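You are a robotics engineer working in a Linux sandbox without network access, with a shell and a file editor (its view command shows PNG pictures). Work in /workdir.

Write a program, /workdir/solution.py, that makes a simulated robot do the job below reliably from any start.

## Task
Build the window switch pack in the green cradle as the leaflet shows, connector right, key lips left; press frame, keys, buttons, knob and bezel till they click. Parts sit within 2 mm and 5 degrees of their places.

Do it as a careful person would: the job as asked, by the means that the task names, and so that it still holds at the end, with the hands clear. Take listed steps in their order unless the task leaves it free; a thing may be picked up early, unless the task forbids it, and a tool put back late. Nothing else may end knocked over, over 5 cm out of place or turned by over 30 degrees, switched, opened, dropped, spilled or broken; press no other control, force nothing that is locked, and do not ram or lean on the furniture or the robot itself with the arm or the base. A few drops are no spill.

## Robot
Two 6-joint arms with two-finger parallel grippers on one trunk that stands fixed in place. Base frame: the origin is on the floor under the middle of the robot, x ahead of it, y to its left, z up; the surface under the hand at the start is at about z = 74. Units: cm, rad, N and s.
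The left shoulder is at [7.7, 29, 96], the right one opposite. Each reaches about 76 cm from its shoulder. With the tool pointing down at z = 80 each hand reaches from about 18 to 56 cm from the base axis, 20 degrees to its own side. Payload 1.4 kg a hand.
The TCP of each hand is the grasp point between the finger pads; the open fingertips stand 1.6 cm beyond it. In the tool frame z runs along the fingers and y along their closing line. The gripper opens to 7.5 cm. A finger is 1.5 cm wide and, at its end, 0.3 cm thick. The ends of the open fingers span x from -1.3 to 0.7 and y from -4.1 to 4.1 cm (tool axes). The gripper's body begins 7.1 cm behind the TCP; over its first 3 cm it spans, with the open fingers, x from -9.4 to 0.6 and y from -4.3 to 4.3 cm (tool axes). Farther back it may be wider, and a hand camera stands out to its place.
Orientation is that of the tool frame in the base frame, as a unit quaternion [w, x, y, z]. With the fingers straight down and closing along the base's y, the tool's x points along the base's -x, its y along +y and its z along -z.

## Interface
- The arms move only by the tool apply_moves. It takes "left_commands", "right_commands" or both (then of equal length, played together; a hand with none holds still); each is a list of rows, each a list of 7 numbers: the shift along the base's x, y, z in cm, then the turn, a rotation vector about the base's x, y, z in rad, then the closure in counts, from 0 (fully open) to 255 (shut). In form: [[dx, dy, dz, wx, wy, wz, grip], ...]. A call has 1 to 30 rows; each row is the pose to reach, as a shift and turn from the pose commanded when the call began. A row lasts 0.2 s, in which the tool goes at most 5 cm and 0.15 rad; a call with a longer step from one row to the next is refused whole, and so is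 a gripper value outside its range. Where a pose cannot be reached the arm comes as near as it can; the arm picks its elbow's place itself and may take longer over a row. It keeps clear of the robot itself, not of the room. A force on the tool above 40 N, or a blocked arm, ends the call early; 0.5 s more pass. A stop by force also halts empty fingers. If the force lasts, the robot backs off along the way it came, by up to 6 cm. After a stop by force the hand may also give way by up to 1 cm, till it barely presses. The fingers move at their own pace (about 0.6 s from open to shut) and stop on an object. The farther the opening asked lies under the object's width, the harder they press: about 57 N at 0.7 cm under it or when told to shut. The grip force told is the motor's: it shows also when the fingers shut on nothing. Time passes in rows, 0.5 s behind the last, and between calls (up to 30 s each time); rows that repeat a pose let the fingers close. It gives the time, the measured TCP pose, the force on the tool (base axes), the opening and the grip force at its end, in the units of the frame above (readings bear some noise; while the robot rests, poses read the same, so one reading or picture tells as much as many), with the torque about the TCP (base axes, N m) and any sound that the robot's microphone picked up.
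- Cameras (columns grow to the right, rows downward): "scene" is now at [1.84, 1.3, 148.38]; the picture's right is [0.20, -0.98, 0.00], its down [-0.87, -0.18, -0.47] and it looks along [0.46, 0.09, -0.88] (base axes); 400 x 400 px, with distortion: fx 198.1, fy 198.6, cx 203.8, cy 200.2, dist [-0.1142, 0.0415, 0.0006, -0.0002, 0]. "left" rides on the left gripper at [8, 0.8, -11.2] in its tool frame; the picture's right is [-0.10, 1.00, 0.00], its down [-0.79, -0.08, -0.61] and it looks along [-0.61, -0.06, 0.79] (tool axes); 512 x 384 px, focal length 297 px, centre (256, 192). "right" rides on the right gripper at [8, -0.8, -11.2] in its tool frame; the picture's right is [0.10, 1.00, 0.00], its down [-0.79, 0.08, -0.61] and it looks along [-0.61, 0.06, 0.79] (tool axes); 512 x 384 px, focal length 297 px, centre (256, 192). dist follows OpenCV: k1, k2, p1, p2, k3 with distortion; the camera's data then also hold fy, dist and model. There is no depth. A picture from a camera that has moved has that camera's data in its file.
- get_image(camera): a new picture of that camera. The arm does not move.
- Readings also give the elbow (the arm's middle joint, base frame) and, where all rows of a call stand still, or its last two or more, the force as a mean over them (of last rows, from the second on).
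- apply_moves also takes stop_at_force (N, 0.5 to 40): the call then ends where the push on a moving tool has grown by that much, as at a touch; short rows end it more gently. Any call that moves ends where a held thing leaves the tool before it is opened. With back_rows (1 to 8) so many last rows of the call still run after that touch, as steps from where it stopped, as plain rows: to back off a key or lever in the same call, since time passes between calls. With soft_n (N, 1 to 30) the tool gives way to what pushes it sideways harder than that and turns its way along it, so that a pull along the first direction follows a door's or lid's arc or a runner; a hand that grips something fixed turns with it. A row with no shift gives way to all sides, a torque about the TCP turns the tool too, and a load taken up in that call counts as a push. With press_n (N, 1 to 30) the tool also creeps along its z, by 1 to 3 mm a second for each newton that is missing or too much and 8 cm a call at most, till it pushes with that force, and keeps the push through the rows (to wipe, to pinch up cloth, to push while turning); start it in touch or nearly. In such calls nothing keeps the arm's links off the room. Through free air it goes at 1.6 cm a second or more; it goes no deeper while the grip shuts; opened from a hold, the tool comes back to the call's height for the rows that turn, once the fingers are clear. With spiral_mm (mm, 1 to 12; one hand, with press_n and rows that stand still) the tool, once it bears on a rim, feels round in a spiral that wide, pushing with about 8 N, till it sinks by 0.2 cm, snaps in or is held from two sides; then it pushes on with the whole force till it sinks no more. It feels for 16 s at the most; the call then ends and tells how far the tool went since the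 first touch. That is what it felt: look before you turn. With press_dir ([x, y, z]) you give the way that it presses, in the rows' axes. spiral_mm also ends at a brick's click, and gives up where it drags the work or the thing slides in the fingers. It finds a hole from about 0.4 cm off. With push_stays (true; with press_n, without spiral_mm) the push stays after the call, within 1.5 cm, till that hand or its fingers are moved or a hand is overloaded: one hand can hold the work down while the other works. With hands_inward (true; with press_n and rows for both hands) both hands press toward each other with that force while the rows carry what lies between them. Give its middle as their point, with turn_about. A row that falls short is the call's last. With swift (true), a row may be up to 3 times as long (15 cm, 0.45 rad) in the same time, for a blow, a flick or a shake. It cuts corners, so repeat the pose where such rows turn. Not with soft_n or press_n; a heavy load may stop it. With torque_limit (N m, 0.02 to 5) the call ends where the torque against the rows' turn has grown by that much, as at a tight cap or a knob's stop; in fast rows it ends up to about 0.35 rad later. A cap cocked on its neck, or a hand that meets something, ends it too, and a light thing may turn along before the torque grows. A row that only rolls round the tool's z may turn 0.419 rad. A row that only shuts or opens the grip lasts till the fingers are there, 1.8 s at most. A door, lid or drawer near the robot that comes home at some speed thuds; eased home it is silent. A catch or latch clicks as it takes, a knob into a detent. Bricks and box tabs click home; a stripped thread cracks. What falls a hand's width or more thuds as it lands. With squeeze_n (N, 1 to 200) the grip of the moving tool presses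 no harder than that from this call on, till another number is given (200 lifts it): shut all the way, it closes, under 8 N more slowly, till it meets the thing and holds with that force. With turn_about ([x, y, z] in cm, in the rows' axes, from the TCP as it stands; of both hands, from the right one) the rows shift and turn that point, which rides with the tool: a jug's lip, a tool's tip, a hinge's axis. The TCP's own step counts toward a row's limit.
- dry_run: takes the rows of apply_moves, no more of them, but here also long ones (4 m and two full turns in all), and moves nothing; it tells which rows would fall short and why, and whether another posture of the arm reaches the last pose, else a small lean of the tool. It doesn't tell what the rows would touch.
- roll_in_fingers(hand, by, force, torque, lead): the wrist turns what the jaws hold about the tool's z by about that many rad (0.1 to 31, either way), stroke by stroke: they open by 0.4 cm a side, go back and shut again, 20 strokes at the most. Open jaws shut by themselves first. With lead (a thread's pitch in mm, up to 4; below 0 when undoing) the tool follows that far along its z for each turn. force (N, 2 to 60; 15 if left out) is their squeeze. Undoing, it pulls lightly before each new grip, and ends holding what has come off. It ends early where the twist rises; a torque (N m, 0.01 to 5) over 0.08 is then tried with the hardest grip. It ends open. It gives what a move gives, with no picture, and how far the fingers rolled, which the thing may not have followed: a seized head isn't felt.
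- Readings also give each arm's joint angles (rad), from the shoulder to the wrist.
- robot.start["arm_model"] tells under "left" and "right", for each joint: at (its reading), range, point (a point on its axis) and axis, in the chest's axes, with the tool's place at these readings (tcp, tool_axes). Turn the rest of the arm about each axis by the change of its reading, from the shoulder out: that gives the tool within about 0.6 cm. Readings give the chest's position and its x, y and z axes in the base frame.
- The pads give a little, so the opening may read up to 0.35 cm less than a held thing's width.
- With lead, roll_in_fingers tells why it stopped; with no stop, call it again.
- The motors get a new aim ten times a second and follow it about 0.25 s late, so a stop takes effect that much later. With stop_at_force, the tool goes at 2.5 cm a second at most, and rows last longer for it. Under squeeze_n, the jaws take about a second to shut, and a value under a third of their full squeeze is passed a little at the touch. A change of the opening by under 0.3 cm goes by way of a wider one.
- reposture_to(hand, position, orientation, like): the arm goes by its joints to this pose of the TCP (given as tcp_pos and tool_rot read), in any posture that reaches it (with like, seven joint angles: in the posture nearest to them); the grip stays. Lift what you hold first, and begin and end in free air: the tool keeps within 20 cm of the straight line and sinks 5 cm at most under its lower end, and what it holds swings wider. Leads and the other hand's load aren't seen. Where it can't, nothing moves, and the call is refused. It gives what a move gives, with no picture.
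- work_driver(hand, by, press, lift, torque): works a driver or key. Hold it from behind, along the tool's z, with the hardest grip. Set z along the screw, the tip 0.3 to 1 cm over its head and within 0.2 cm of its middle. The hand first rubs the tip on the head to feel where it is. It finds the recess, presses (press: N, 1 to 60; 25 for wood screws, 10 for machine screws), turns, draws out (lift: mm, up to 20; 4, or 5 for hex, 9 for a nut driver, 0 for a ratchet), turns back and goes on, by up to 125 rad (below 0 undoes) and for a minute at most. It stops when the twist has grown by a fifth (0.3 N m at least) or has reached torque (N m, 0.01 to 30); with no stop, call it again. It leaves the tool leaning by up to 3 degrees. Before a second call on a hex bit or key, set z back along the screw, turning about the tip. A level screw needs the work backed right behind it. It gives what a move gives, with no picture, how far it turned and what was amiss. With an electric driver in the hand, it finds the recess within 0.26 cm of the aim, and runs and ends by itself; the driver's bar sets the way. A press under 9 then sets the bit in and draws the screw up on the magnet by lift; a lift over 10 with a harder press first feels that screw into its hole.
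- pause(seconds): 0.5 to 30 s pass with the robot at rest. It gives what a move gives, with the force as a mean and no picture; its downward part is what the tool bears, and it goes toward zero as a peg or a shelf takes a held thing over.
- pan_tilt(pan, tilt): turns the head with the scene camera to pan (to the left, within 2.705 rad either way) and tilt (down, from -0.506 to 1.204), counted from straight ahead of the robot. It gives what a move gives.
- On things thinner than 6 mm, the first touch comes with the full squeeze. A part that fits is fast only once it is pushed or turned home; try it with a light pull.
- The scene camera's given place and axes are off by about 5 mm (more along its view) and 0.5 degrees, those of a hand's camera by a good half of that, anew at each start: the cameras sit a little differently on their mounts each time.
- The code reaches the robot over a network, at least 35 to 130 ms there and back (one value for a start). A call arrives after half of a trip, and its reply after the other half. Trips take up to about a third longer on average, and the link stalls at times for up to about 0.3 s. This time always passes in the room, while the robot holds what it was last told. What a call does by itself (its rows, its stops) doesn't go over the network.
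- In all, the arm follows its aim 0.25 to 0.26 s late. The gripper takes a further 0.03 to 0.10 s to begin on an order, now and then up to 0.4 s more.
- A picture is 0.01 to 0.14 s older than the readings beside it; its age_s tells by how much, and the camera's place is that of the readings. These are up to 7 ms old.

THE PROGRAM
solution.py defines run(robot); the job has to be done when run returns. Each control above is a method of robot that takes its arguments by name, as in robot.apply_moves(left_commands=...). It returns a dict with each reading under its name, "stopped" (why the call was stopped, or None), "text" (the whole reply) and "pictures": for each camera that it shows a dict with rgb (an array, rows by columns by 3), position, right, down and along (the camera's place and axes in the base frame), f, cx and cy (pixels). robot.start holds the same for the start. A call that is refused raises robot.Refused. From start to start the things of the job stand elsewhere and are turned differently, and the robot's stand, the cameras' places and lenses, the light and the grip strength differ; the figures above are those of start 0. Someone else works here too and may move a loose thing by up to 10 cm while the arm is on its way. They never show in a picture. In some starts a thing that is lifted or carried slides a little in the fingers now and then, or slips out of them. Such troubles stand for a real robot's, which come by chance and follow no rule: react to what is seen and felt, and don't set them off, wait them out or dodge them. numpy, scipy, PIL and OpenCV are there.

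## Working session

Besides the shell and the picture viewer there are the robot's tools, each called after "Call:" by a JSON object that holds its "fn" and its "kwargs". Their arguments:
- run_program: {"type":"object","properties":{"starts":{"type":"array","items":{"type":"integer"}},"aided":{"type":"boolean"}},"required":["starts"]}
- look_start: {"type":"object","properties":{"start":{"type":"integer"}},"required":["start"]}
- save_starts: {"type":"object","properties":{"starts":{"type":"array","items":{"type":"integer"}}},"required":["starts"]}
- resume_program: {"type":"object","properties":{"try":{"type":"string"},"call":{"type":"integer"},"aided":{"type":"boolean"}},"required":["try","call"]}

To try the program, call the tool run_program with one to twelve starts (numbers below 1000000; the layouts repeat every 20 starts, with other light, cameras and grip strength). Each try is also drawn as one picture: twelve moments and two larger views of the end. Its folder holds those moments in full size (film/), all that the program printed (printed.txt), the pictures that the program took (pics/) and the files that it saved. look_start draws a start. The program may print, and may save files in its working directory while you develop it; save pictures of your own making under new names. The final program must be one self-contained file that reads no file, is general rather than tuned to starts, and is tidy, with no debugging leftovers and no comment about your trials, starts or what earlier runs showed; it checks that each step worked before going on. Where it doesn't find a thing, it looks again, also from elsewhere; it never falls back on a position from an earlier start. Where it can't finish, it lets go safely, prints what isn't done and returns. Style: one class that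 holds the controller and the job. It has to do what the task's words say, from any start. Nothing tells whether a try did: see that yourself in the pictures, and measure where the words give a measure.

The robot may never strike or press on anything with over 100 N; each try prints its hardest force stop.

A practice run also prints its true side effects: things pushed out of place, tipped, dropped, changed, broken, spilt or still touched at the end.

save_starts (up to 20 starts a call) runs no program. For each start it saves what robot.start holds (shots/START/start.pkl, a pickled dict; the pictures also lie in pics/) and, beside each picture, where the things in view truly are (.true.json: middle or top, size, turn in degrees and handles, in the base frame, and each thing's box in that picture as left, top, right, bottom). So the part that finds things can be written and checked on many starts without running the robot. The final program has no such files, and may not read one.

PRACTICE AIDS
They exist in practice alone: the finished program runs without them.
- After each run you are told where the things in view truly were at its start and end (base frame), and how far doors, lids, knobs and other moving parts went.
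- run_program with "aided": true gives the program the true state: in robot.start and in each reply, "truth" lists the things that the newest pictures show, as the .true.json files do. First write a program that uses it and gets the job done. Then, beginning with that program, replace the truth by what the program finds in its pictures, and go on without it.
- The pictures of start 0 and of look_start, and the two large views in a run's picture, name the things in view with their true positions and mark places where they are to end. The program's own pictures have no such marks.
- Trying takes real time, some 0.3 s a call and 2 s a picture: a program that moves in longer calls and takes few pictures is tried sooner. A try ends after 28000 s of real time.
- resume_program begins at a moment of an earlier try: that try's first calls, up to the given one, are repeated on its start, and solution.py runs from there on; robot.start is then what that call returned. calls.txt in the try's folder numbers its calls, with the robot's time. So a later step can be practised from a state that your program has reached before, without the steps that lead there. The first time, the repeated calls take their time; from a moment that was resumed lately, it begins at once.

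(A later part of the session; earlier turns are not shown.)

```bash
cd /workdir/dev && cat src/d_find.py src/e_kin.py
```

```text
# ---------------------------------------------------------------------------------------------- finding the parts

def mat_coloured(image):
    red, green, blue = (image[..., k] for k in range(3))
    return (blue > 1.45 * red + 5) & (green > red + 0.45 * (blue - red)) & (green < red + 0.88 * (blue - red))


def picture_view(picture, gains=None):
    """A picture as a node at the camera's given place, with its colours scaled so that the mat looks as it should."""
    image = picture["rgb"].astype(np.float32)
    centre = np.array([picture["cx"], picture["cy"]]) - 0.5
    usable = np.zeros(image.shape[:2], np.float32)
    usable[5:-5, 5:-5] = 1
    if picture.get("dist") is not None:
        lens = np.array([[picture["f"], 0, centre[0]], [0, picture["fy"], centre[1]], [0, 0, 1]])
        ideal = np.array([[picture["f"], 0, centre[0]], [0, picture["f"], centre[1]], [0, 0, 1]])
        image = cv2.undistort(image, lens, np.array(picture["dist"], float), None, ideal)
    small = cv2.resize(image, None, fx=0.25, fy=0.25, interpolation=cv2.INTER_AREA)
    mat = small[mat_coloured(small) & (small[..., 2] > 70)]
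    if len(mat) > 150:
        low, high = np.percentile(mat[:, 2], (45, 90))
        gains = np.float32(MAT) / mat[(mat[:, 2] >= low) & (mat[:, 2] <= high)].mean(0)
        gains[0] = np.clip(np.sqrt(gains[0] * gains[1]), 0.9 * gains[1], 1.1 * gains[1])
    elif gains is None:
        gains = np.ones(3, np.float32)
    axes = squared_up(np.array([picture["right"], picture["down"], picture["along"]]).T)
    return node(pose(picture["position"], axes), image=image * gains, soft=cv2.GaussianBlur(image * gains, (0, 0), 0.7),
                gains=gains, focal=picture["f"], centre=centre, usable=usable)


def silhouettes(view, things, grow=0):
    mask = np.zeros(view.image.shape[:2], np.uint8)
    for thing in things:
        seen_from = inverse(world(thing)) @ world(view)
        for part in thing.shape.solids:
            pixels, depth = project(view, part.corners, seen_from)
            if depth.min() > 0.5:
                cv2.fillConvexPoly(mask, cv2.convexHull(np.round(pixels).astype(np.int32)), 1)
    return cv2.dilate(mask, np.ones((2 * grow + 1,) * 2, np.uint8)) > 0


def shadowed(view, centres, radii, things=()):
    """The pixels that spheres or large things cover."""
    rows, columns = view.image.shape[:2]
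    pixels = np.stack(np.meshgrid(np.arange(1.5, columns, 4), np.arange(1.5, rows, 4)), -1)
    sights = centres - world(view)[:3, 3]
    covered = (unit(rays(view, pixels)) @ sights.T > np.sqrt(np.maximum(norm(sights) ** 2 - radii ** 2, 0))).any(2)
    covered |= cast(view, things, pixels.reshape(-1, 2))[2].reshape(covered.shape) >= 0
    return np.kron(covered, np.ones((4, 4), bool))



def tones(colours):
    """Sorts colours into classes that light and shade do not change: mat, orange, red, green, blue, light, dark."""
    red, green, blue = (colours[..., k] for k in range(3))
    hue = np.argmax([mat_coloured(colours) & (blue > 62),
                     (red > 1.35 * blue + 10) & (red > 1.15 * green) & (green - blue > 0.2 * (red - blue)),
                     (red > 1.3 * green + 10) & (red > 1.2 * blue),
                     (green > 1.2 * red + 8) & (green > 1.1 * blue),
                     (blue > 1.25 * green + 12) & (blue > 1.45 * red + 5) & (blue > 62),
                     np.ones(red.shape, bool)], 0)
    result = np.eye(6, 7, dtype=np.float32)[hue]
    result[..., 6] = result[..., 5] * np.clip((155 - colours.mean(-1)) / 85, 0, 1)
    result[..., 5] -= result[..., 6]
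    return result


def agreement(seen, usable, doubt, models, weights):
    """For each shift of each model over the seen tones: the weighted sum of how well they agree, less the doubt."""
    image = np.concatenate([seen, (1 - doubt - (seen ** 2).sum(-1) / 2)[..., None], seen[..., :1] ** 0], -1) * usable[..., None]
    kernel = np.concatenate([models, models[..., :1] ** 0, -(models ** 2).sum(-1, keepdims=True) / 2], -1) * weights[..., None]
    size = [fft.next_fast_len(n, True) for n in image.shape[-3:-1]]
    spectra = [fft.rfft2(np.moveaxis(layers, -1, -3).astype(np.float32), size) for layers in (image, kernel)]
    sums = fft.irfft2(np.einsum("...kij,...kij->...ij", spectra[0], spectra[1].conj()), size)
    return sums[..., :image.shape[-3] - kernel.shape[-3] + 1, :image.shape[-2] - kernel.shape[-2] + 1]


@functools.cache
def top_view(kind, step):
    """The tones of a shape from above, the same both ways round, and their weights; a strip of mat counts a little."""
    half = np.ceil((np.maximum(SHAPES[kind].high, -SHAPES[kind].low)[:2] + 0.8) / step).astype(int)
    columns, rows = np.meshgrid(*(np.arange(-3 * n - 1, 3 * n + 2) for n in half))
    view = node(pose((0, 0, 300), (np.pi, 0, 0)), focal=900 / step, centre=np.zeros(2))
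    colour = cast(view, [node(np.eye(4), shape=SHAPES[kind])], np.c_[columns.ravel(), -rows.ravel()])[1]
    model = tones(colour).reshape(2 * half[1] + 1, 3, -1, 3, 7).mean((1, 3))
    model = (model + model[::-1, ::-1]) / 2
    weights = model @ (0.5, 1, 1, 3, 1, 1, 1)
    return model, weights / weights.sum()


def flat_candidates(view, kinds, centre, radius, hidden, most=3, step=0.5):
    """Likely places and headings of large flat things, from the picture laid flat on the table."""
    line = np.arange(-radius, radius + step, step)
    grid = np.stack([*np.meshgrid(line, line), np.zeros((len(line),) * 2)], -1)
    sheets = [pose((*centre[:2], TABLE + 1.2), (0, 0, yaw)) for yaw in np.radians(np.arange(0, 180, 7.5))]
    source = cv2.GaussianBlur(np.dstack([tones(view.soft), view.usable * ~hidden]), (0, 0), view.focal / 250)
    projections = (project(view, moved(sheet, grid)) for sheet in sheets)
    flat = np.array([sample(source, pixels) * (depth > 1)[..., None] for pixels, depth in projections])
    found = []
    for kind in kinds:
        model, weights = top_view(kind, step)
        scores = agreement(flat[..., :7], flat[..., 7], 0.55, model, weights)
        peaks = np.argwhere((scores == ndimage.maximum_filter(scores, (3, 9, 17))) & (scores > 0.05))
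        places = []
        for k, row, column in peaks[np.argsort(-scores[tuple(peaks.T)])]:
            place = sheets[k] @ pose(grid[row + len(model) // 2, column + model.shape[1] // 2])
            if len(places) < most and all(norm(place[:2, 3] - other[:2, 3]) > 3.5 for other in places):
                places.append(place)
        found += [(kind, place) for place in places]
    return found


def surroundings(view, bench, hidden):
    """The mat's extent in the bench's frame, and the leaflet and the walls as things to keep clear of."""
    across, away = np.arange(-60, 60, 0.5), np.arange(-40, 64, 0.5)
    grid = np.stack([*np.meshgrid(across, away), np.zeros((len(away), len(across)))], -1)
    pixels = project(view, moved(world(bench), grid))[0]
    colours = sample(view.soft * (view.usable * ~hidden)[..., None], pixels)
    mat = ndimage.binary_opening(mat_coloured(colours) & (colours[..., 2] > 70), np.ones((3, 3)))
    labels = ndimage.label(ndimage.binary_dilation(mat, iterations=4))[0]
    mat &= labels == np.bincount(labels[mat]).argmax()
    low, high = np.percentile(grid[mat][:, :2], (0.3, 99.7), axis=0)
    walls = [block(high[0] + 1, high[0] + 30, -90, 90, -1, 90, MAT), block(-90, 90, high[1] + 6, high[1] + 30, -1, 90, MAT)]
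    things = [node(np.eye(4), bench, shape_of([wall], 50)) for wall in walls]

    paper = (colours.min(-1) > 95) & (colours[..., 0] > 0.85 * colours[..., 2]) & (grid[..., 1] > 8)
    beyond = ndimage.uniform_filter1d(paper * 1.0, 30, axis=0, origin=-15)
    foot = paper & ~np.roll(paper, 1, 0) & np.roll(mat, 3, 0) & (beyond > 0.3)
    x, y = grid[foot & (grid[..., 1] < high[1] - 3)][:, :2].T
    lines = [(slope, level) for slope in np.arange(-0.3, 0.3, 0.015) for level in np.arange(40, 8, -0.25)]
    slope, level = max(lines, key=lambda line: np.exp(-((y - line[0] * x - line[1]) / 0.6) ** 2).sum())
    rows, columns = np.searchsorted(away, level + slope * across) + np.arange(1, 5)[:, None], np.arange(len(across))
    strip = (paper[rows, columns].any(0) * 1.0 - mat[rows[-1], columns]) * (across > low[0]) * (across < high[0])
    middle = across[np.convolve(strip, np.ones(84), "same").argmax()]
    stand = pose((middle, level + slope * middle, 0), (0, 0, np.arctan(slope))) @ pose(turn=(-0.5, 0, 0))
    return np.array([low, high]), [node(stand, bench, SHAPES["leaflet"])] + things


def resting(kind, turn, middle):
    """Pose of a part that is turned so and lies on a surface, with its middle over the given point of it."""
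    corners = box_corners(SHAPES[kind]) @ turn.T
    return pose(np.array(middle) - (*corners.mean(0)[:2], corners[:, 2].min()), turn)


def leeway(local, shift, turn, rise=0.012, lean=0.004):
    """Sigma, in a thing's own axes, for a thing that may shift and turn on the surface that it lies on."""
    upright = np.abs(local[2, :3]) > 0.7
    return np.r_[np.where(upright, rise, shift), np.where(upright, turn, lean)]


def surprises(view, scene):
    """For each pixel, how far (0 to 1) its tone is from what the known things and the mat would show there."""
    rows, columns = view.image.shape[:2]
    pixels = np.stack(np.meshgrid(np.arange(0.5, columns, 2), np.arange(0.5, rows, 2)), -1)
    expected = tones(cast(view, scene, pixels.reshape(-1, 2))[1]).reshape(rows // 2, -1, 7).repeat(2, 0).repeat(2, 1)
    seen = tones(view.soft)
    misses = [((seen - np.roll(expected, shift, (0, 1))) ** 2).sum(2) / 2 for shift in itertools.product((-2, 0, 2), repeat=2)]
    return np.min(misses, 0) * (1 - seen[..., 0]) * view.usable


def colour_patches(view, surprise):
    """Unexplained patches of the picture in the colours of small parts: the kinds each may be, its pixel, its radius."""
    seen, patches = tones(view.soft), []
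    kinds_by_tone = [["pusher"], ["red button"], ["green button"], ["blue button"], ["silver key", "black key", "knob"]]
    for kinds, tone in zip(kinds_by_tone, [*cv2.split(seen[..., 1:5]), seen[..., 5] + seen[..., 6]]):
        mask = cv2.morphologyEx((tone * surprise > 0.3).astype(np.uint8), cv2.MORPH_CLOSE, np.ones((3, 3)))
        thickness = cv2.GaussianBlur(cv2.distanceTransform(mask, cv2.DIST_L2, 3), (0, 0), 1)
        for _ in range(40):
            radius, pixel = cv2.minMaxLoc(thickness)[1::2]
            if radius < 1.6:
                break
            patches.append((kinds, np.array(pixel, float), radius))
            cv2.circle(thickness, pixel, int(1.9 * radius + 2), 0, -1)
    return patches


def colour_fits(view, surprise, things, middle, slack=0):
    """For each of some guesses at one spot: how much more of the picture it explains than the known scene (cm2), the
    share of its pixels that have the right tone, and the level shift, of up to slack mm across the sight, that is best.
    """
    camera = world(view)
    sight = middle - camera[:3, 3]
    right = unit(np.cross(camera[:3, 1], sight))
    lens = node(pose(camera[:3, 3], np.array([right, np.cross(unit(sight), right), unit(sight)]).T),
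                focal=10 * norm(sight), centre=np.zeros(2))
    half = int(5 * max(norm(thing.shape.high - thing.shape.low) for thing in things)) + 2
    line = np.arange(-half - slack, half + slack + 1.0)
    grid = np.stack(np.meshgrid(line, line), -1)
    pixels = project(view, camera[:3, 3] + rays(lens, grid))[0]
    seen, usable = tones(sample(view.soft, pixels)), sample(view.usable, pixels)
    casts = [cast(lens, [thing], grid[slack:len(line) - slack, slack:len(line) - slack].reshape(-1, 2)) for thing in things]
    inside = np.array([owner == 0 for _, _, owner in casts], np.float32).reshape(len(things), 2 * half + 1, -1)
    models = tones(np.array([colour for _, colour, _ in casts])).reshape(*inside.shape, 7)
    results = []
    for gains, model, mask in zip(agreement(seen, usable, 0.8 - 0.6 * sample(surprise, pixels), models, inside), models, inside):
        row, column = np.unravel_index(gains.argmax(), gains.shape)
        window = np.s_[row:row + len(mask), column:column + len(mask)]
        right_tone = np.average(1 - ((seen[window] - model) ** 2).sum(2) / 2, weights=mask * usable[window] + 1e-9)
        way = rays(lens, np.array([column - slack, row - slack], float))
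        results.append((gains[row, column] / 100, right_tone, way * sight[2] / way[2] - sight))
    return results

# ------------------------------------------------------------------------------------------------------ kinematics

TURNING = [0, 1, 3, 4, 5, 6]
STRETCHED = np.array([0, 0, np.pi / 2, 0, np.pi / 2, 0])
STIFFNESS = np.array([8000.0, 8000, 8000, 1000, 1000, 1000])  # N cm per rad
FRICTION = np.array([50, 65, 70, 9, 9, 10.5])  # N cm, without load
DRAG = np.array([[0, -5, -6, 0, 0, 0], [0, -1, -1, 0, 0, 0]]) / 1000  # rad more than that, forth and back
BACKLASH = np.array([2.9, 1.2, 0.4, 0.9, 1.1, 1.1]) / 1000
FLEX = np.array([0, 0.5, 0, 7, 4, 0]) / 1000  # rad per N m, unseen by the motors


def chain(links, joints):
    """Pose of the tool, and a point and the axis of each joint."""
    place, points, axes = np.eye(4), np.empty((6, 3)), np.empty((6, 3))
    for k, (point, axis, angle) in enumerate(zip(links.points, links.axes, joints - links.at)):
        points[k], axes[k] = moved(place, point), place[:3, :3] @ axis
        turn = rotation(axis * angle)
        place = place @ pose(point - turn @ point, turn)
    return place @ links.tool, points, axes


def jacobian(links, joints, point):
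    _, points, axes = chain(links, joints)
    return np.vstack([np.cross(axes, point - points).T, axes.T])


def arm_links(model, chest):
    """The arm's description, with the lengths that its closed inverse needs."""
    links = Record(at=np.array(model["at"])[TURNING], points=np.array(model["point"])[TURNING] + chest,
                   axes=unit(np.array(model["axis"])[TURNING]), limits=np.array(model["range"])[TURNING],
                   tool=pose(np.array(model["tcp"]) + chest, squared_up(np.array(model["tool_axes"]).T)))
    tool, points, axes = chain(links, STRETCHED)
    forearm = points[3] - points[2]
    links.base = np.array([*points[0, :2], points[1, 2]])
    links.signs = np.sign([axes[0, 2], axes[4, 2], axes[5, 0]])
    links.shoulder, links.upper = points[1, 0] - points[0, 0], points[2, 2] - points[1, 2]
    links.fore, links.crook = norm(forearm), np.arctan2(forearm[2], forearm[0])
    links.wrist = points[4, 0] - points[3, 0]
    links.pivot = moved(inverse(tool), (points[4, 0], points[3, 1], points[3, 2]))
    return links


def solve_joints(links, tools):
    """Joint angles for one tool pose or many, and how far (rad) they stay from the limits; negative if out of reach."""
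    pivot = tools[..., :3, :3] @ links.pivot + tools[..., :3, 3] - links.base
    azimuth = np.arctan2(pivot[..., 1], pivot[..., 0])
    cos, sin = np.cos(azimuth)[..., None], np.sin(azimuth)[..., None]
    outward, sideways = cos * tools[..., 0, :3] + sin * tools[..., 1, :3], cos * tools[..., 1, :3] - sin * tools[..., 0, :3]
    dip = np.arctan2(-tools[..., 2, 2], outward[..., 2])
    hinge = np.sin(dip)[..., None] * outward + np.cos(dip)[..., None] * tools[..., 2, :3]
    ahead = norm(pivot[..., :2]) - links.shoulder - links.wrist * np.cos(dip)
    above = pivot[..., 2] + links.wrist * np.sin(dip)
    stretch = (ahead ** 2 + above ** 2 - links.upper ** 2 - links.fore ** 2) / (2 * links.upper * links.fore)
    bend = np.arccos(np.clip(stretch, -1, 1))
    lean = np.arctan2(ahead, above) - np.arctan2(links.fore * np.sin(bend), links.upper + links.fore * np.cos(bend))
    joints = np.stack([links.signs[0] * azimuth, lean, bend + links.crook, dip + np.pi / 2 - lean - bend - links.crook,
                       np.pi / 2 + links.signs[1] * np.arcsin(np.clip(sideways[..., 2], -1, 1)),
                       links.signs[2] * np.arctan2(hinge[..., 1], -hinge[..., 0])], -1)
    slack = np.minimum(joints - links.limits[:, 0], links.limits[:, 1] - joints).min(-1)
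    return joints, np.minimum(slack, bend - 0.2 - np.maximum(stretch - 1, 0))


def weight_torques(links, joints):
    """Rough torque (N m) that the arm's own weight puts on each joint."""
    tool, points, axes = chain(links, joints)
    torques = np.zeros(6)
    for carriers, mass, centre in ((2, 1.3, points[2]), (3, 0.9, points[3]), (4, 0.5, moved(tool, links.pivot)),
                                   (6, 0.8, moved(tool, (-4, 0, -10)))):
        lever = centre - points[:carriers]
        torques[:carriers] += 0.0981 * mass * (axes[:carriers, 1] * lever[:, 0] - axes[:carriers, 0] * lever[:, 1])
    return torques


def tool_turn(yaw, pitch):
    """Fingers down, the camera looking along yaw, then the fingertips swung forward by pitch."""
    ahead, side = (np.stack([np.cos(angle), np.sin(angle), 0 * angle], -1) for angle in (yaw, yaw + np.pi / 2))
    cos, sin, up = np.cos(pitch)[..., None], np.sin(pitch)[..., None], np.array([0, 0, 1])
    return np.stack([-cos * ahead - sin * up, side, sin * ahead - cos * up], -1)



def arm_spheres(links, tools, joints):
    """Centres and radii of spheres that cover the arm and its hand."""
    azimuth, lean, dip = links.signs[0] * joints[..., 0], joints[..., 1:2], joints[..., 1:4].sum(-1, keepdims=True) - np.pi / 2
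    outward, up = np.stack([np.cos(azimuth), np.sin(azimuth), 0 * azimuth], -1), np.array([0, 0, 1])
    elbow = links.base + (links.shoulder + links.upper * np.sin(lean)) * outward + links.upper * np.cos(lean) * up
    wrist = carried(tools, links.pivot[None])[..., 0, :] - links.wrist * (np.cos(dip) * outward - np.sin(dip) * up)
    forearm = elbow[..., None, :] + np.linspace(0, 1, 6)[:, None] * (wrist - elbow)[..., None, :]
    upper_arm = links.base + np.linspace(0, 0.75, 4)[:, None] * (elbow - links.base)[..., None, :]
    centres = np.concatenate([carried(tools, HAND_SPHERES[:, :3]), forearm, upper_arm], -2)
    return centres, np.r_[HAND_SPHERES[:, 3], [5.0] * 10]


def finger_points(gap):
    """Points on the outside of both fingers and on the lowest edges of the palm and the camera, in the tool frame."""
    return np.vstack([(FINGER_SKIN + (0, gap / 2, 0)) * (1, side, 1) for side in BOTH] + [KNUCKLES])


def distance_to(things, points):
    """Distance from each point to the nearest of the things, never too large; negative inside."""
    nearest = np.full(points.shape[:-1], 99.0)
    for thing in things:
        low, high, local = thing.shape.low, thing.shape.high, moved(inverse(world(thing)), points)
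        beyond = np.abs(local - (low + high) / 2) - (high - low) / 2
        distance = np.array(norm(np.maximum(beyond, 0)) + np.minimum(beyond.max(-1), 0))
        near = distance < 1.5
        if near.any():
            to_solids = [(local[near] @ part.normals.T - part.levels).max(-1) for part in thing.shape.solids]
            distance[near] = np.maximum(distance[near], np.min(to_solids, 0))
        nearest = np.minimum(nearest, distance)
    return nearest


def eased(length):
    """Fractions of a way in steps of at most 1 / length, with a gentle start and end."""
    speeds = np.r_[0.5, np.ones(int(max(length - 0.35, 0))), 0.6, 0.25] if length > 0.4 else np.array([0.7, 0.3])
    return np.cumsum(speeds) / speeds.sum()


def line_between(start, end, step):
    change = offset(start, end)
    return np.array([start @ pose(change[:3] * part, change[3:] * part)
                     for part in eased(max(norm(change[:3]) / step, norm(change[3:]) / 0.12))])


def cheapest(costs, extra):
    """Cost and index of the cheapest option. extra(*index) is a further cost, worked out only where it can matter."""
    best = (np.inf, (0,) * costs.ndim)
    for index in zip(*np.unravel_index(np.argsort(costs, axis=None)[:400], costs.shape)):
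        if costs[index] >= best[0]:
            break
        best = min(best, (costs[index] + extra(*index), index))
    return best


# ----------------------------------------------------------------------------------------------------------- grips

@functools.cache
def grips_on(kind):
    """The ways to hold a part: tool poses in its frame, widths, costs, and whether it can be built in so."""
    grips = []
    for rank, (places, facings, width, top, bites) in enumerate(HANDLES[kind.split()[-1]]):
        for place, facing, bite, pitch in itertools.product(places, np.radians(facings), bites, np.radians(np.arange(-30, 51, 5))):
            (x, y), turn = np.append(place, 0)[:2], tool_turn(facing, pitch)
            tip = turn @ (0.3 * np.clip(pitch / 0.45, -1, 1), 0, FINGER_END - 0.35)
            lowest = FINGER_END * np.cos(pitch) + FINGER_HALF * abs(np.sin(pitch))
            cost = (bites[0] - bite) * (2 + 12 * abs(pitch)) + 0.04 * abs(x) + abs(y) + 0.8 * (rank > 1)
            grips.append((pose((x - tip[0], y - tip[1], top - bite + lowest), turn), width, cost, rank == 0))
    if kind not in LONG:
        low, high = SHAPES[kind].low, SHAPES[kind].high
        sides = [rotation((0, 0, yaw)) for yaw in np.radians(ALL_ROUND)] + [ON_SIDE, ON_SIDE.T]
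        for side, pitch, rise in itertools.product(sides, np.radians(np.arange(5, 360, 15)), (0, 0.3) if kind == "pusher" else (0,)):
            turn, middle = side @ tool_turn(0, pitch), (low + high) / 2 + (0, 0, rise)
            room = ((high - low) / 2 - FINGER_HALF * np.abs(turn[:, 0])) / np.abs(turn[:, 2]).clip(0.01)
            depth = min(0.4, room[np.abs(turn[:, 2]) > 0.6].min())
            grips.append((pose(middle + turn[:, 2] * (depth - FINGER_END), turn), abs(turn[:, 1] @ (high - low)),
                          0.2 + 0.4 * ("key" in kind and abs(turn[1, 1]) < 0.5), False))
    return Record(**dict(zip(("tools", "widths", "costs", "final"), map(np.array, zip(*grips)))))
```

```bash
cd /workdir/dev && cat src/f_move.py
```

```text
# --------------------------------------------------------------------------------------------------------- the job

OPEN = 7.5
NARROW = 0.6
CLEAR, CRUISE = TABLE + 5.5, TABLE + 8  # heights that are safe at rest and on the move
FAR = 66  # from a shoulder; beyond this few grips are within reach
REGRIP = 1.2  # the cost of putting a part down and taking it anew
HAND_SIGMA = np.array([0.06, 0.06, 0.06, 0.003, 0.003, 0.003])  # how far a calibrated hand strays from its readings


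class Setback(Exception):
    """A step did not work out; the job looks again and tries anew."""


class SwitchPackBuilder:
    """Drives both arms by what the cameras show, and builds the pack."""

    def __init__(self, robot):
        self.robot = robot
        self.snaps = self.pops = self.setbacks = 0
        self.arms = []
        for name in ("left", "right"):
            links = arm_links(robot.start["arm_model"][name], np.round(robot.start["chest position"]))
            self.arms.append(Record(name=name, links=links, opening=OPEN, held=None, adrift=True, gains=None,
                                    zero=np.zeros(6), stand_error=np.zeros(5), stand=np.eye(4), trim=np.eye(4),
                                    lead=np.zeros(6), drag=DRAG.copy(), moves=np.zeros((2, 6)), views=[]))
        self.note(robot.start)
        for arm in self.arms:
            camera = picture_view(robot.start["pictures"][arm.name]).local
            arm.mount = node(inverse(chain(arm.links, arm.joints)[0]) @ camera, sigma=[0.25, 0.25, 0.4] + [0.003] * 3)
            arm.aim, arm.folded = arm.joints, pose(arm.links.base + (21, 0, 5), tool_turn(0, 0.1))
        self.bench = self.cradle = self.mat = self.doubt = self.clutter = self.promise = self.bare = None
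        self.room = [node(np.eye(4), shape=SHAPES["chest"])]
        self.things, self.built, self.sightings, self.failures = [], [], [], []
        self.random = np.random.default_rng(0)

    # ------------------------------------------------------------------------------------------------------ moving

    def other(self, arm):
        return self.arms[arm is self.arms[0]]

    def note(self, reply):
        """Takes in the readings. The joint angles are rounded, so they are trimmed to the finer position."""
        self.reply = reply
        self.snaps += reply.get("heard", "").count("snap")
        self.pops += reply.get("heard", "").count("pop")
        for arm in self.arms:
            joints, tcp = np.array(reply[arm.name + "_joint angles"])[TURNING], np.array(reply[arm.name + "_tcp_pos"])
            lever = jacobian(arm.links, joints, tcp)[:3]
            miss = tcp - chain(arm.links, joints)[0][:3, 3]
            arm.joints = joints + lever.T @ np.linalg.solve(lever @ lever.T + 100 * np.eye(3), miss)
            arm.gap = reply[arm.name + "_finger_gap"]

    def tool(self, arm):
        """Where the hand truly is, as far as is known."""
        joints = arm.joints + arm.zero + FLEX * weight_torques(arm.links, arm.joints) - BACKLASH * arm.lead
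        return arm.stand @ chain(arm.links, joints)[0] @ arm.trim

    def readings_for(self, arm, tool):
        joints = self.reach(arm, tool @ inverse(arm.trim))[0]
        return joints - FLEX * weight_torques(arm.links, joints)

    def reach(self, arm, tools):
        """Joint angles for true tool poses, how far they stay from their limits, and the elbow's bend."""
        joints, slack = solve_joints(arm.links, inverse(arm.stand) @ tools)
        joints = joints - arm.zero
        limits = np.minimum(joints - arm.links.limits[:, 0], arm.links.limits[:, 1] - joints).min(-1)
        return joints, np.where(slack > -0.1, limits, -1), joints[..., 2] - arm.links.crook

    def friction(self, arm, joints):
        """How far each joint trails its aim."""
        return (FRICTION + 15 * np.abs(weight_torques(arm.links, joints))) / STIFFNESS

    def send(self, arm, aims):
        """Sends aims for the joints, one a row, with more rows between them where a step would be too long."""
        def steps(a, b):
            step = offset(chain(arm.links, a)[0], chain(arm.links, b)[0])
            stops = np.linspace(a, b, int(max(norm(step[:3]) / 4.9, norm(step[3:]) / 0.147, np.abs(b - a).max() / 0.2)) + 2)
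            return [b] if len(stops) == 2 else [aim for pair in itertools.pairwise(stops) for aim in steps(*pair)]

        lowest = np.maximum(arm.links.limits[:, 0] + 0.01, np.where(np.arange(6) == 2, arm.links.crook + 0.15, -9))
        aims = [arm.aim, *np.clip(aims, lowest, arm.links.limits[:, 1] - 0.01)]
        aims = [aim for pair in itertools.pairwise(aims) for aim in steps(*pair)]
        for batch in np.array_split(aims, (len(aims) + 29) // 30):
            start, *goals = (chain(arm.links, aim)[0] for aim in [arm.aim, *batch])
            rows = [[*map(float, goal[:3, 3] - start[:3, 3]), *map(float, rotvec(goal[:3, :3] @ start[:3, :3].T)),
                     round(255 * (1 - arm.opening / OPEN))] for goal in goals]
            self.note(self.robot.apply_moves(**{arm.name + "_commands": rows}))
            arm.aim = batch[-1]
            if self.reply["stopped"] or any("out of reach" in key for key in self.reply):
                arm.aim, arm.adrift = arm.joints, True
                raise Setback(f"the {arm.name} arm stopped short: {self.reply['stopped'] or 'out of reach'}")

    def anchor(self, arm):
        """Rows count from the last aim; this sets that aim to a known pose."""
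        joints, tool = arm.joints, chain(arm.links, arm.joints)[0]
        turn = rotvec(tool[:3, :3])
        quaternion = [np.cos(norm(turn) / 2), *unit(turn) * np.sin(norm(turn) / 2)]
        self.note(self.robot.reposture_to(hand=arm.name, position=tool[:3, 3].tolist(), orientation=[*map(float, quaternion)],
                                          like=self.reply[arm.name + "_joint angles"]))
        arm.aim, arm.adrift = joints, False

    def follow(self, arm, tools, rest=1):
        """Leads the hand through true poses in free air. Each joint is aimed ahead by what its friction holds it back;
        what it still falls short by tunes the next moves.
        """
        aims, last, lead, run = [], arm.joints - BACKLASH * arm.lead, arm.lead, np.zeros(6)
        for tool in tools:
            joints = self.readings_for(arm, tool)
            lead = np.clip(lead + (joints - last) / 0.002, -1, 1)
            aims.append(joints + lead * (BACKLASH + self.friction(arm, joints) + np.where(lead > 0, *arm.drag)))
            last, run = joints, run * (run * (joints - last) > 0) + joints - last
        self.send(arm, aims + aims[-1:] * rest)
        telling = np.array([run > 0.02, run < -0.02]) & (not arm.adrift)
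        arm.lead, arm.moves = lead, arm.moves + telling
        short = np.clip((last + BACKLASH * lead - arm.joints) * lead, -0.01, 0.01)
        arm.drag += telling * short / np.minimum(arm.moves + 2, 10)

    def glide(self, arm, target, step=0.45):
        """A slow straight move."""
        self.follow(arm, line_between(self.tool(arm), target, step))

    def best_route(self, arm, target):
        """The lowest route that is within reach and keeps clear of the room and of the other arm."""
        def trouble(tools):
            margins = [self.clearance(arm, tools) - 1, self.separation(arm, tools), 20 * self.reach(arm, tools)[1]]
            return -np.minimum(margins, 0).min(1).sum()

        routes = [self.route(arm, target, CRUISE + extra) for extra in (0, 5, 12)]
        return routes[np.argmin([trouble(route) + 0.2 * k for k, route in enumerate(routes)])]

    def is_clear(self, arm, target):
        """Whether the route to a pose keeps off the other arm, or at least comes no nearer to it."""
        separation = self.separation(arm, self.best_route(arm, target))
        return separation.min() > min(separation[0] - 0.5, 0.7)

    def nudge(self, arm, steps):
        """Turns single joints by a few mrad with a short pulse, while friction holds the others."""
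        way, friction = np.sign(steps), self.friction(arm, arm.joints)
        lead = np.where(way != 0, 0.8 * way, np.clip(arm.lead, -0.8, 0.8))
        steps = steps + BACKLASH * (lead - arm.lead)
        hold = arm.joints + lead * friction * (0.6, 0, 0, 0.25, 0.6, 0.6)
        pulse = arm.joints + way * (friction + (np.abs(steps) - (0.0008, 0, 0, 0.0027, 0.0005, 0.0003)) / 0.42)
        self.send(arm, [hold, np.where(way != 0, pulse, hold), hold + steps])
        arm.lead = lead

    def settle(self, arm, target, point, measure, tries=8):
        """Nudges the light joints until the hand is at the target; returns what is left, as a share of what is allowed.

        measure turns the shift of the point (tool frame) and the turn of the hand into such shares.
        """
        scatter, light = np.array([1.5, 0, 0, 2.5, 1.7, 1.7]) / 1000, [0, 3, 4, 5]
        choices = [list(some) for count in range(1, 5) for some in itertools.combinations(light, count)]
        for left in range(tries, -1, -1):
            tool = self.tool(arm)
            miss = measure @ np.r_[moved(target, point) - moved(tool, point), rotvec(target[:3, :3] @ tool[:3, :3].T)]
            if norm(miss) < 1 or not left:
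                break
            lever = measure @ jacobian(arm.links, arm.joints, moved(tool, point))
            best, steps = 0.95 * miss @ miss, np.zeros(6)
            for some in choices:
                part = lever[:, some]
                turns = np.clip(np.linalg.solve(part.T @ part + 600 * np.eye(len(some)), part.T @ miss), -0.018, 0.018)
                cost = norm(miss - part @ turns) ** 2 + 0.15 * ((part * scatter[some]) ** 2).sum() + 600 * turns @ turns
                if cost < best:
                    best, steps = cost, np.eye(6)[:, some] @ turns
            if not steps.any():
                break
            self.nudge(arm, steps)
        return norm(miss)

    def clearance(self, arm, tools):
        """How far the arm stays from the room, from its own shoulder and from the folded other arm, for each tool pose."""
        centres, radii = self.outline(arm, tools)
        camera = carried(tools, arm.mount.local[None, :3, 3])
        room = np.minimum((distance_to(self.room, centres) - radii).min(-1), norm(centres[..., -4:, :] - camera).min(-1) - 9.5)
        near = norm(tools[..., :2, 3] - self.other(arm).folded[:2, 3]) < 30
        room[near] = np.minimum(room[near], self.separation(arm, tools[near], self.other(arm).folded))
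        return room

    def separation(self, arm, tools, other_tool=None):
        """How much farther than needed the arm stays from the other one, for each tool pose."""
        other = self.other(arm)
        centres, radii = self.outline(arm, tools)
        others, other_radii = self.outline(other, self.tool(other) if other_tool is None else other_tool)
        distances = cdist(centres.reshape(-1, 3), others) - 1.25 * other_radii
        return (distances.min(1).reshape(centres.shape[:-1]) - 1.25 * radii).min(-1) - 2

    def outline(self, arm, tools):
        """Centres and radii of spheres that cover the arm, from the fingers to the upper arm."""
        centres, radii = arm_spheres(arm.links, tools, solve_joints(arm.links, tools)[0])
        half = max(arm.opening, arm.gap) / 2
        fingers = np.array([(x, side * half, z) for side in BOTH for x, z in ((-0.3, 0.6), (-1.4, -1.8), (-2.6, -4.4))])
        return np.concatenate([carried(tools, fingers), centres], -2), np.r_[[0.9, 1.8, 2.6] * 2, radii]

    def route(self, arm, target, height):
        """Poses from where the hand is: up to the height, across, and down to the target."""
        points = finger_points(max(arm.opening, arm.gap))
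        if arm.held:
            points = np.vstack([points, moved(arm.held.local, box_corners(arm.held.shape))])

        def lifted(tool):
            return raised(tool, max(0, height - moved(tool, points)[:, 2].min()))

        start = self.tool(arm)
        first, last = lifted(start), lifted(target)
        ends = solve_joints(arm.links, np.array([first, last]))[0]
        turns = [chain(arm.links, ends[0] + (ends[1] - ends[0]) * part)[0] for part in np.linspace(0, 1, 6)]
        length = max(norm(last[:3, 3] - first[:3, 3]) / 4.2, sum(norm(offset(a, b)[3:]) for a, b in zip(turns, turns[1:])) / 0.125)
        across = []
        for part in eased(length):
            swung = chain(arm.links, ends[0] + (ends[1] - ends[0]) * part)[0]
            straight = lifted(pose(first[:3, 3] + (last[:3, 3] - first[:3, 3]) * part, swung[:3, :3]))
            across.append(straight if solve_joints(arm.links, straight)[1] > 0.05 else lifted(swung))
        up = list(line_between(start, first, 2.5)) if first[2, 3] > start[2, 3] + 0.3 else []
        down = list(line_between(last, target, 1.5)) if last[2, 3] > target[2, 3] else []
        return np.array(up + across + down)

    def travel(self, arm, target, insist=False):
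        """Takes the hand to a pose through free air; the other arm makes way if need be."""
        if not insist and self.separation(arm, np.array([*self.best_route(arm, target), raised(target, -2.5)])).min() < 1.5:
            with contextlib.suppress(Setback):
                self.withdraw(self.other(arm))
        if arm.adrift:
            if self.tool(arm)[2, 3] < CRUISE:
                self.lift_off(arm, CRUISE + 1 - self.tool(arm)[2, 3])
            with contextlib.suppress(*[self.robot.Refused] * insist):
                self.anchor(arm)
        self.follow(arm, self.best_route(arm, target), 2)

    def withdraw(self, arm):
        """Folds the arm back in front of its shoulder; the other arm goes first if it is in the way."""
        other = self.other(arm)
        if norm(arm.folded[:3, 3] - self.tool(arm)[:3, 3]) > 3:
            if not self.is_clear(arm, arm.folded) and self.is_clear(other, other.folded):
                self.travel(other, other.folded, insist=True)
            self.travel(arm, arm.folded, insist=True)

    def vantages(self, arm, point, distance, pixel, count=5000):
        """Tool poses within reach from which the hand's camera shows a point at about that distance and pixel.

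        With them come the directions from the point to the camera, and a cost for straying and for a long way.
        """
        radial = point - arm.links.base
        turns = tool_turn(np.arctan2(radial[1], radial[0]) + self.random.normal(0, 1, count), self.random.uniform(-0.4, 1.4, count))
        stray = self.random.normal(0, 1, (count, 3))
        sights = unit(np.c_[pixel + stray[:, :2] * (30, 22) - (256, 192), np.full(count, 297)]) * distance * np.exp(0.18 * stray[:, 2:])
        tools = np.tile(np.eye(4), (count, 1, 1))
        tools[:, :3, :3], tools[:, :3, 3] = turns, point - np.einsum("nij,nj->ni", turns, moved(arm.mount.local, sights))
        joints, slack, bend = self.reach(arm, tools)
        lowest = np.minimum(tools[:, 2, 3] - 2, (carried(tools, HAND_SPHERES[:, :3])[..., 2] - HAND_SPHERES[:, 3]).min(1))
        good = np.flatnonzero((slack > 0.1) & (bend > 0.45) & (lowest > CLEAR))
        good = good[self.clearance(arm, tools[good]) > 2.5]
        cost = stray ** 2 @ (0.08, 0.08, 0.25) + 0.4 * np.abs(joints - arm.joints).max(1) + 0.3 * np.abs(joints[:, 5])
        return tools[good], unit(carried(tools[good], arm.mount.local[None, :3, 3])[:, 0] - point), cost[good]
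```

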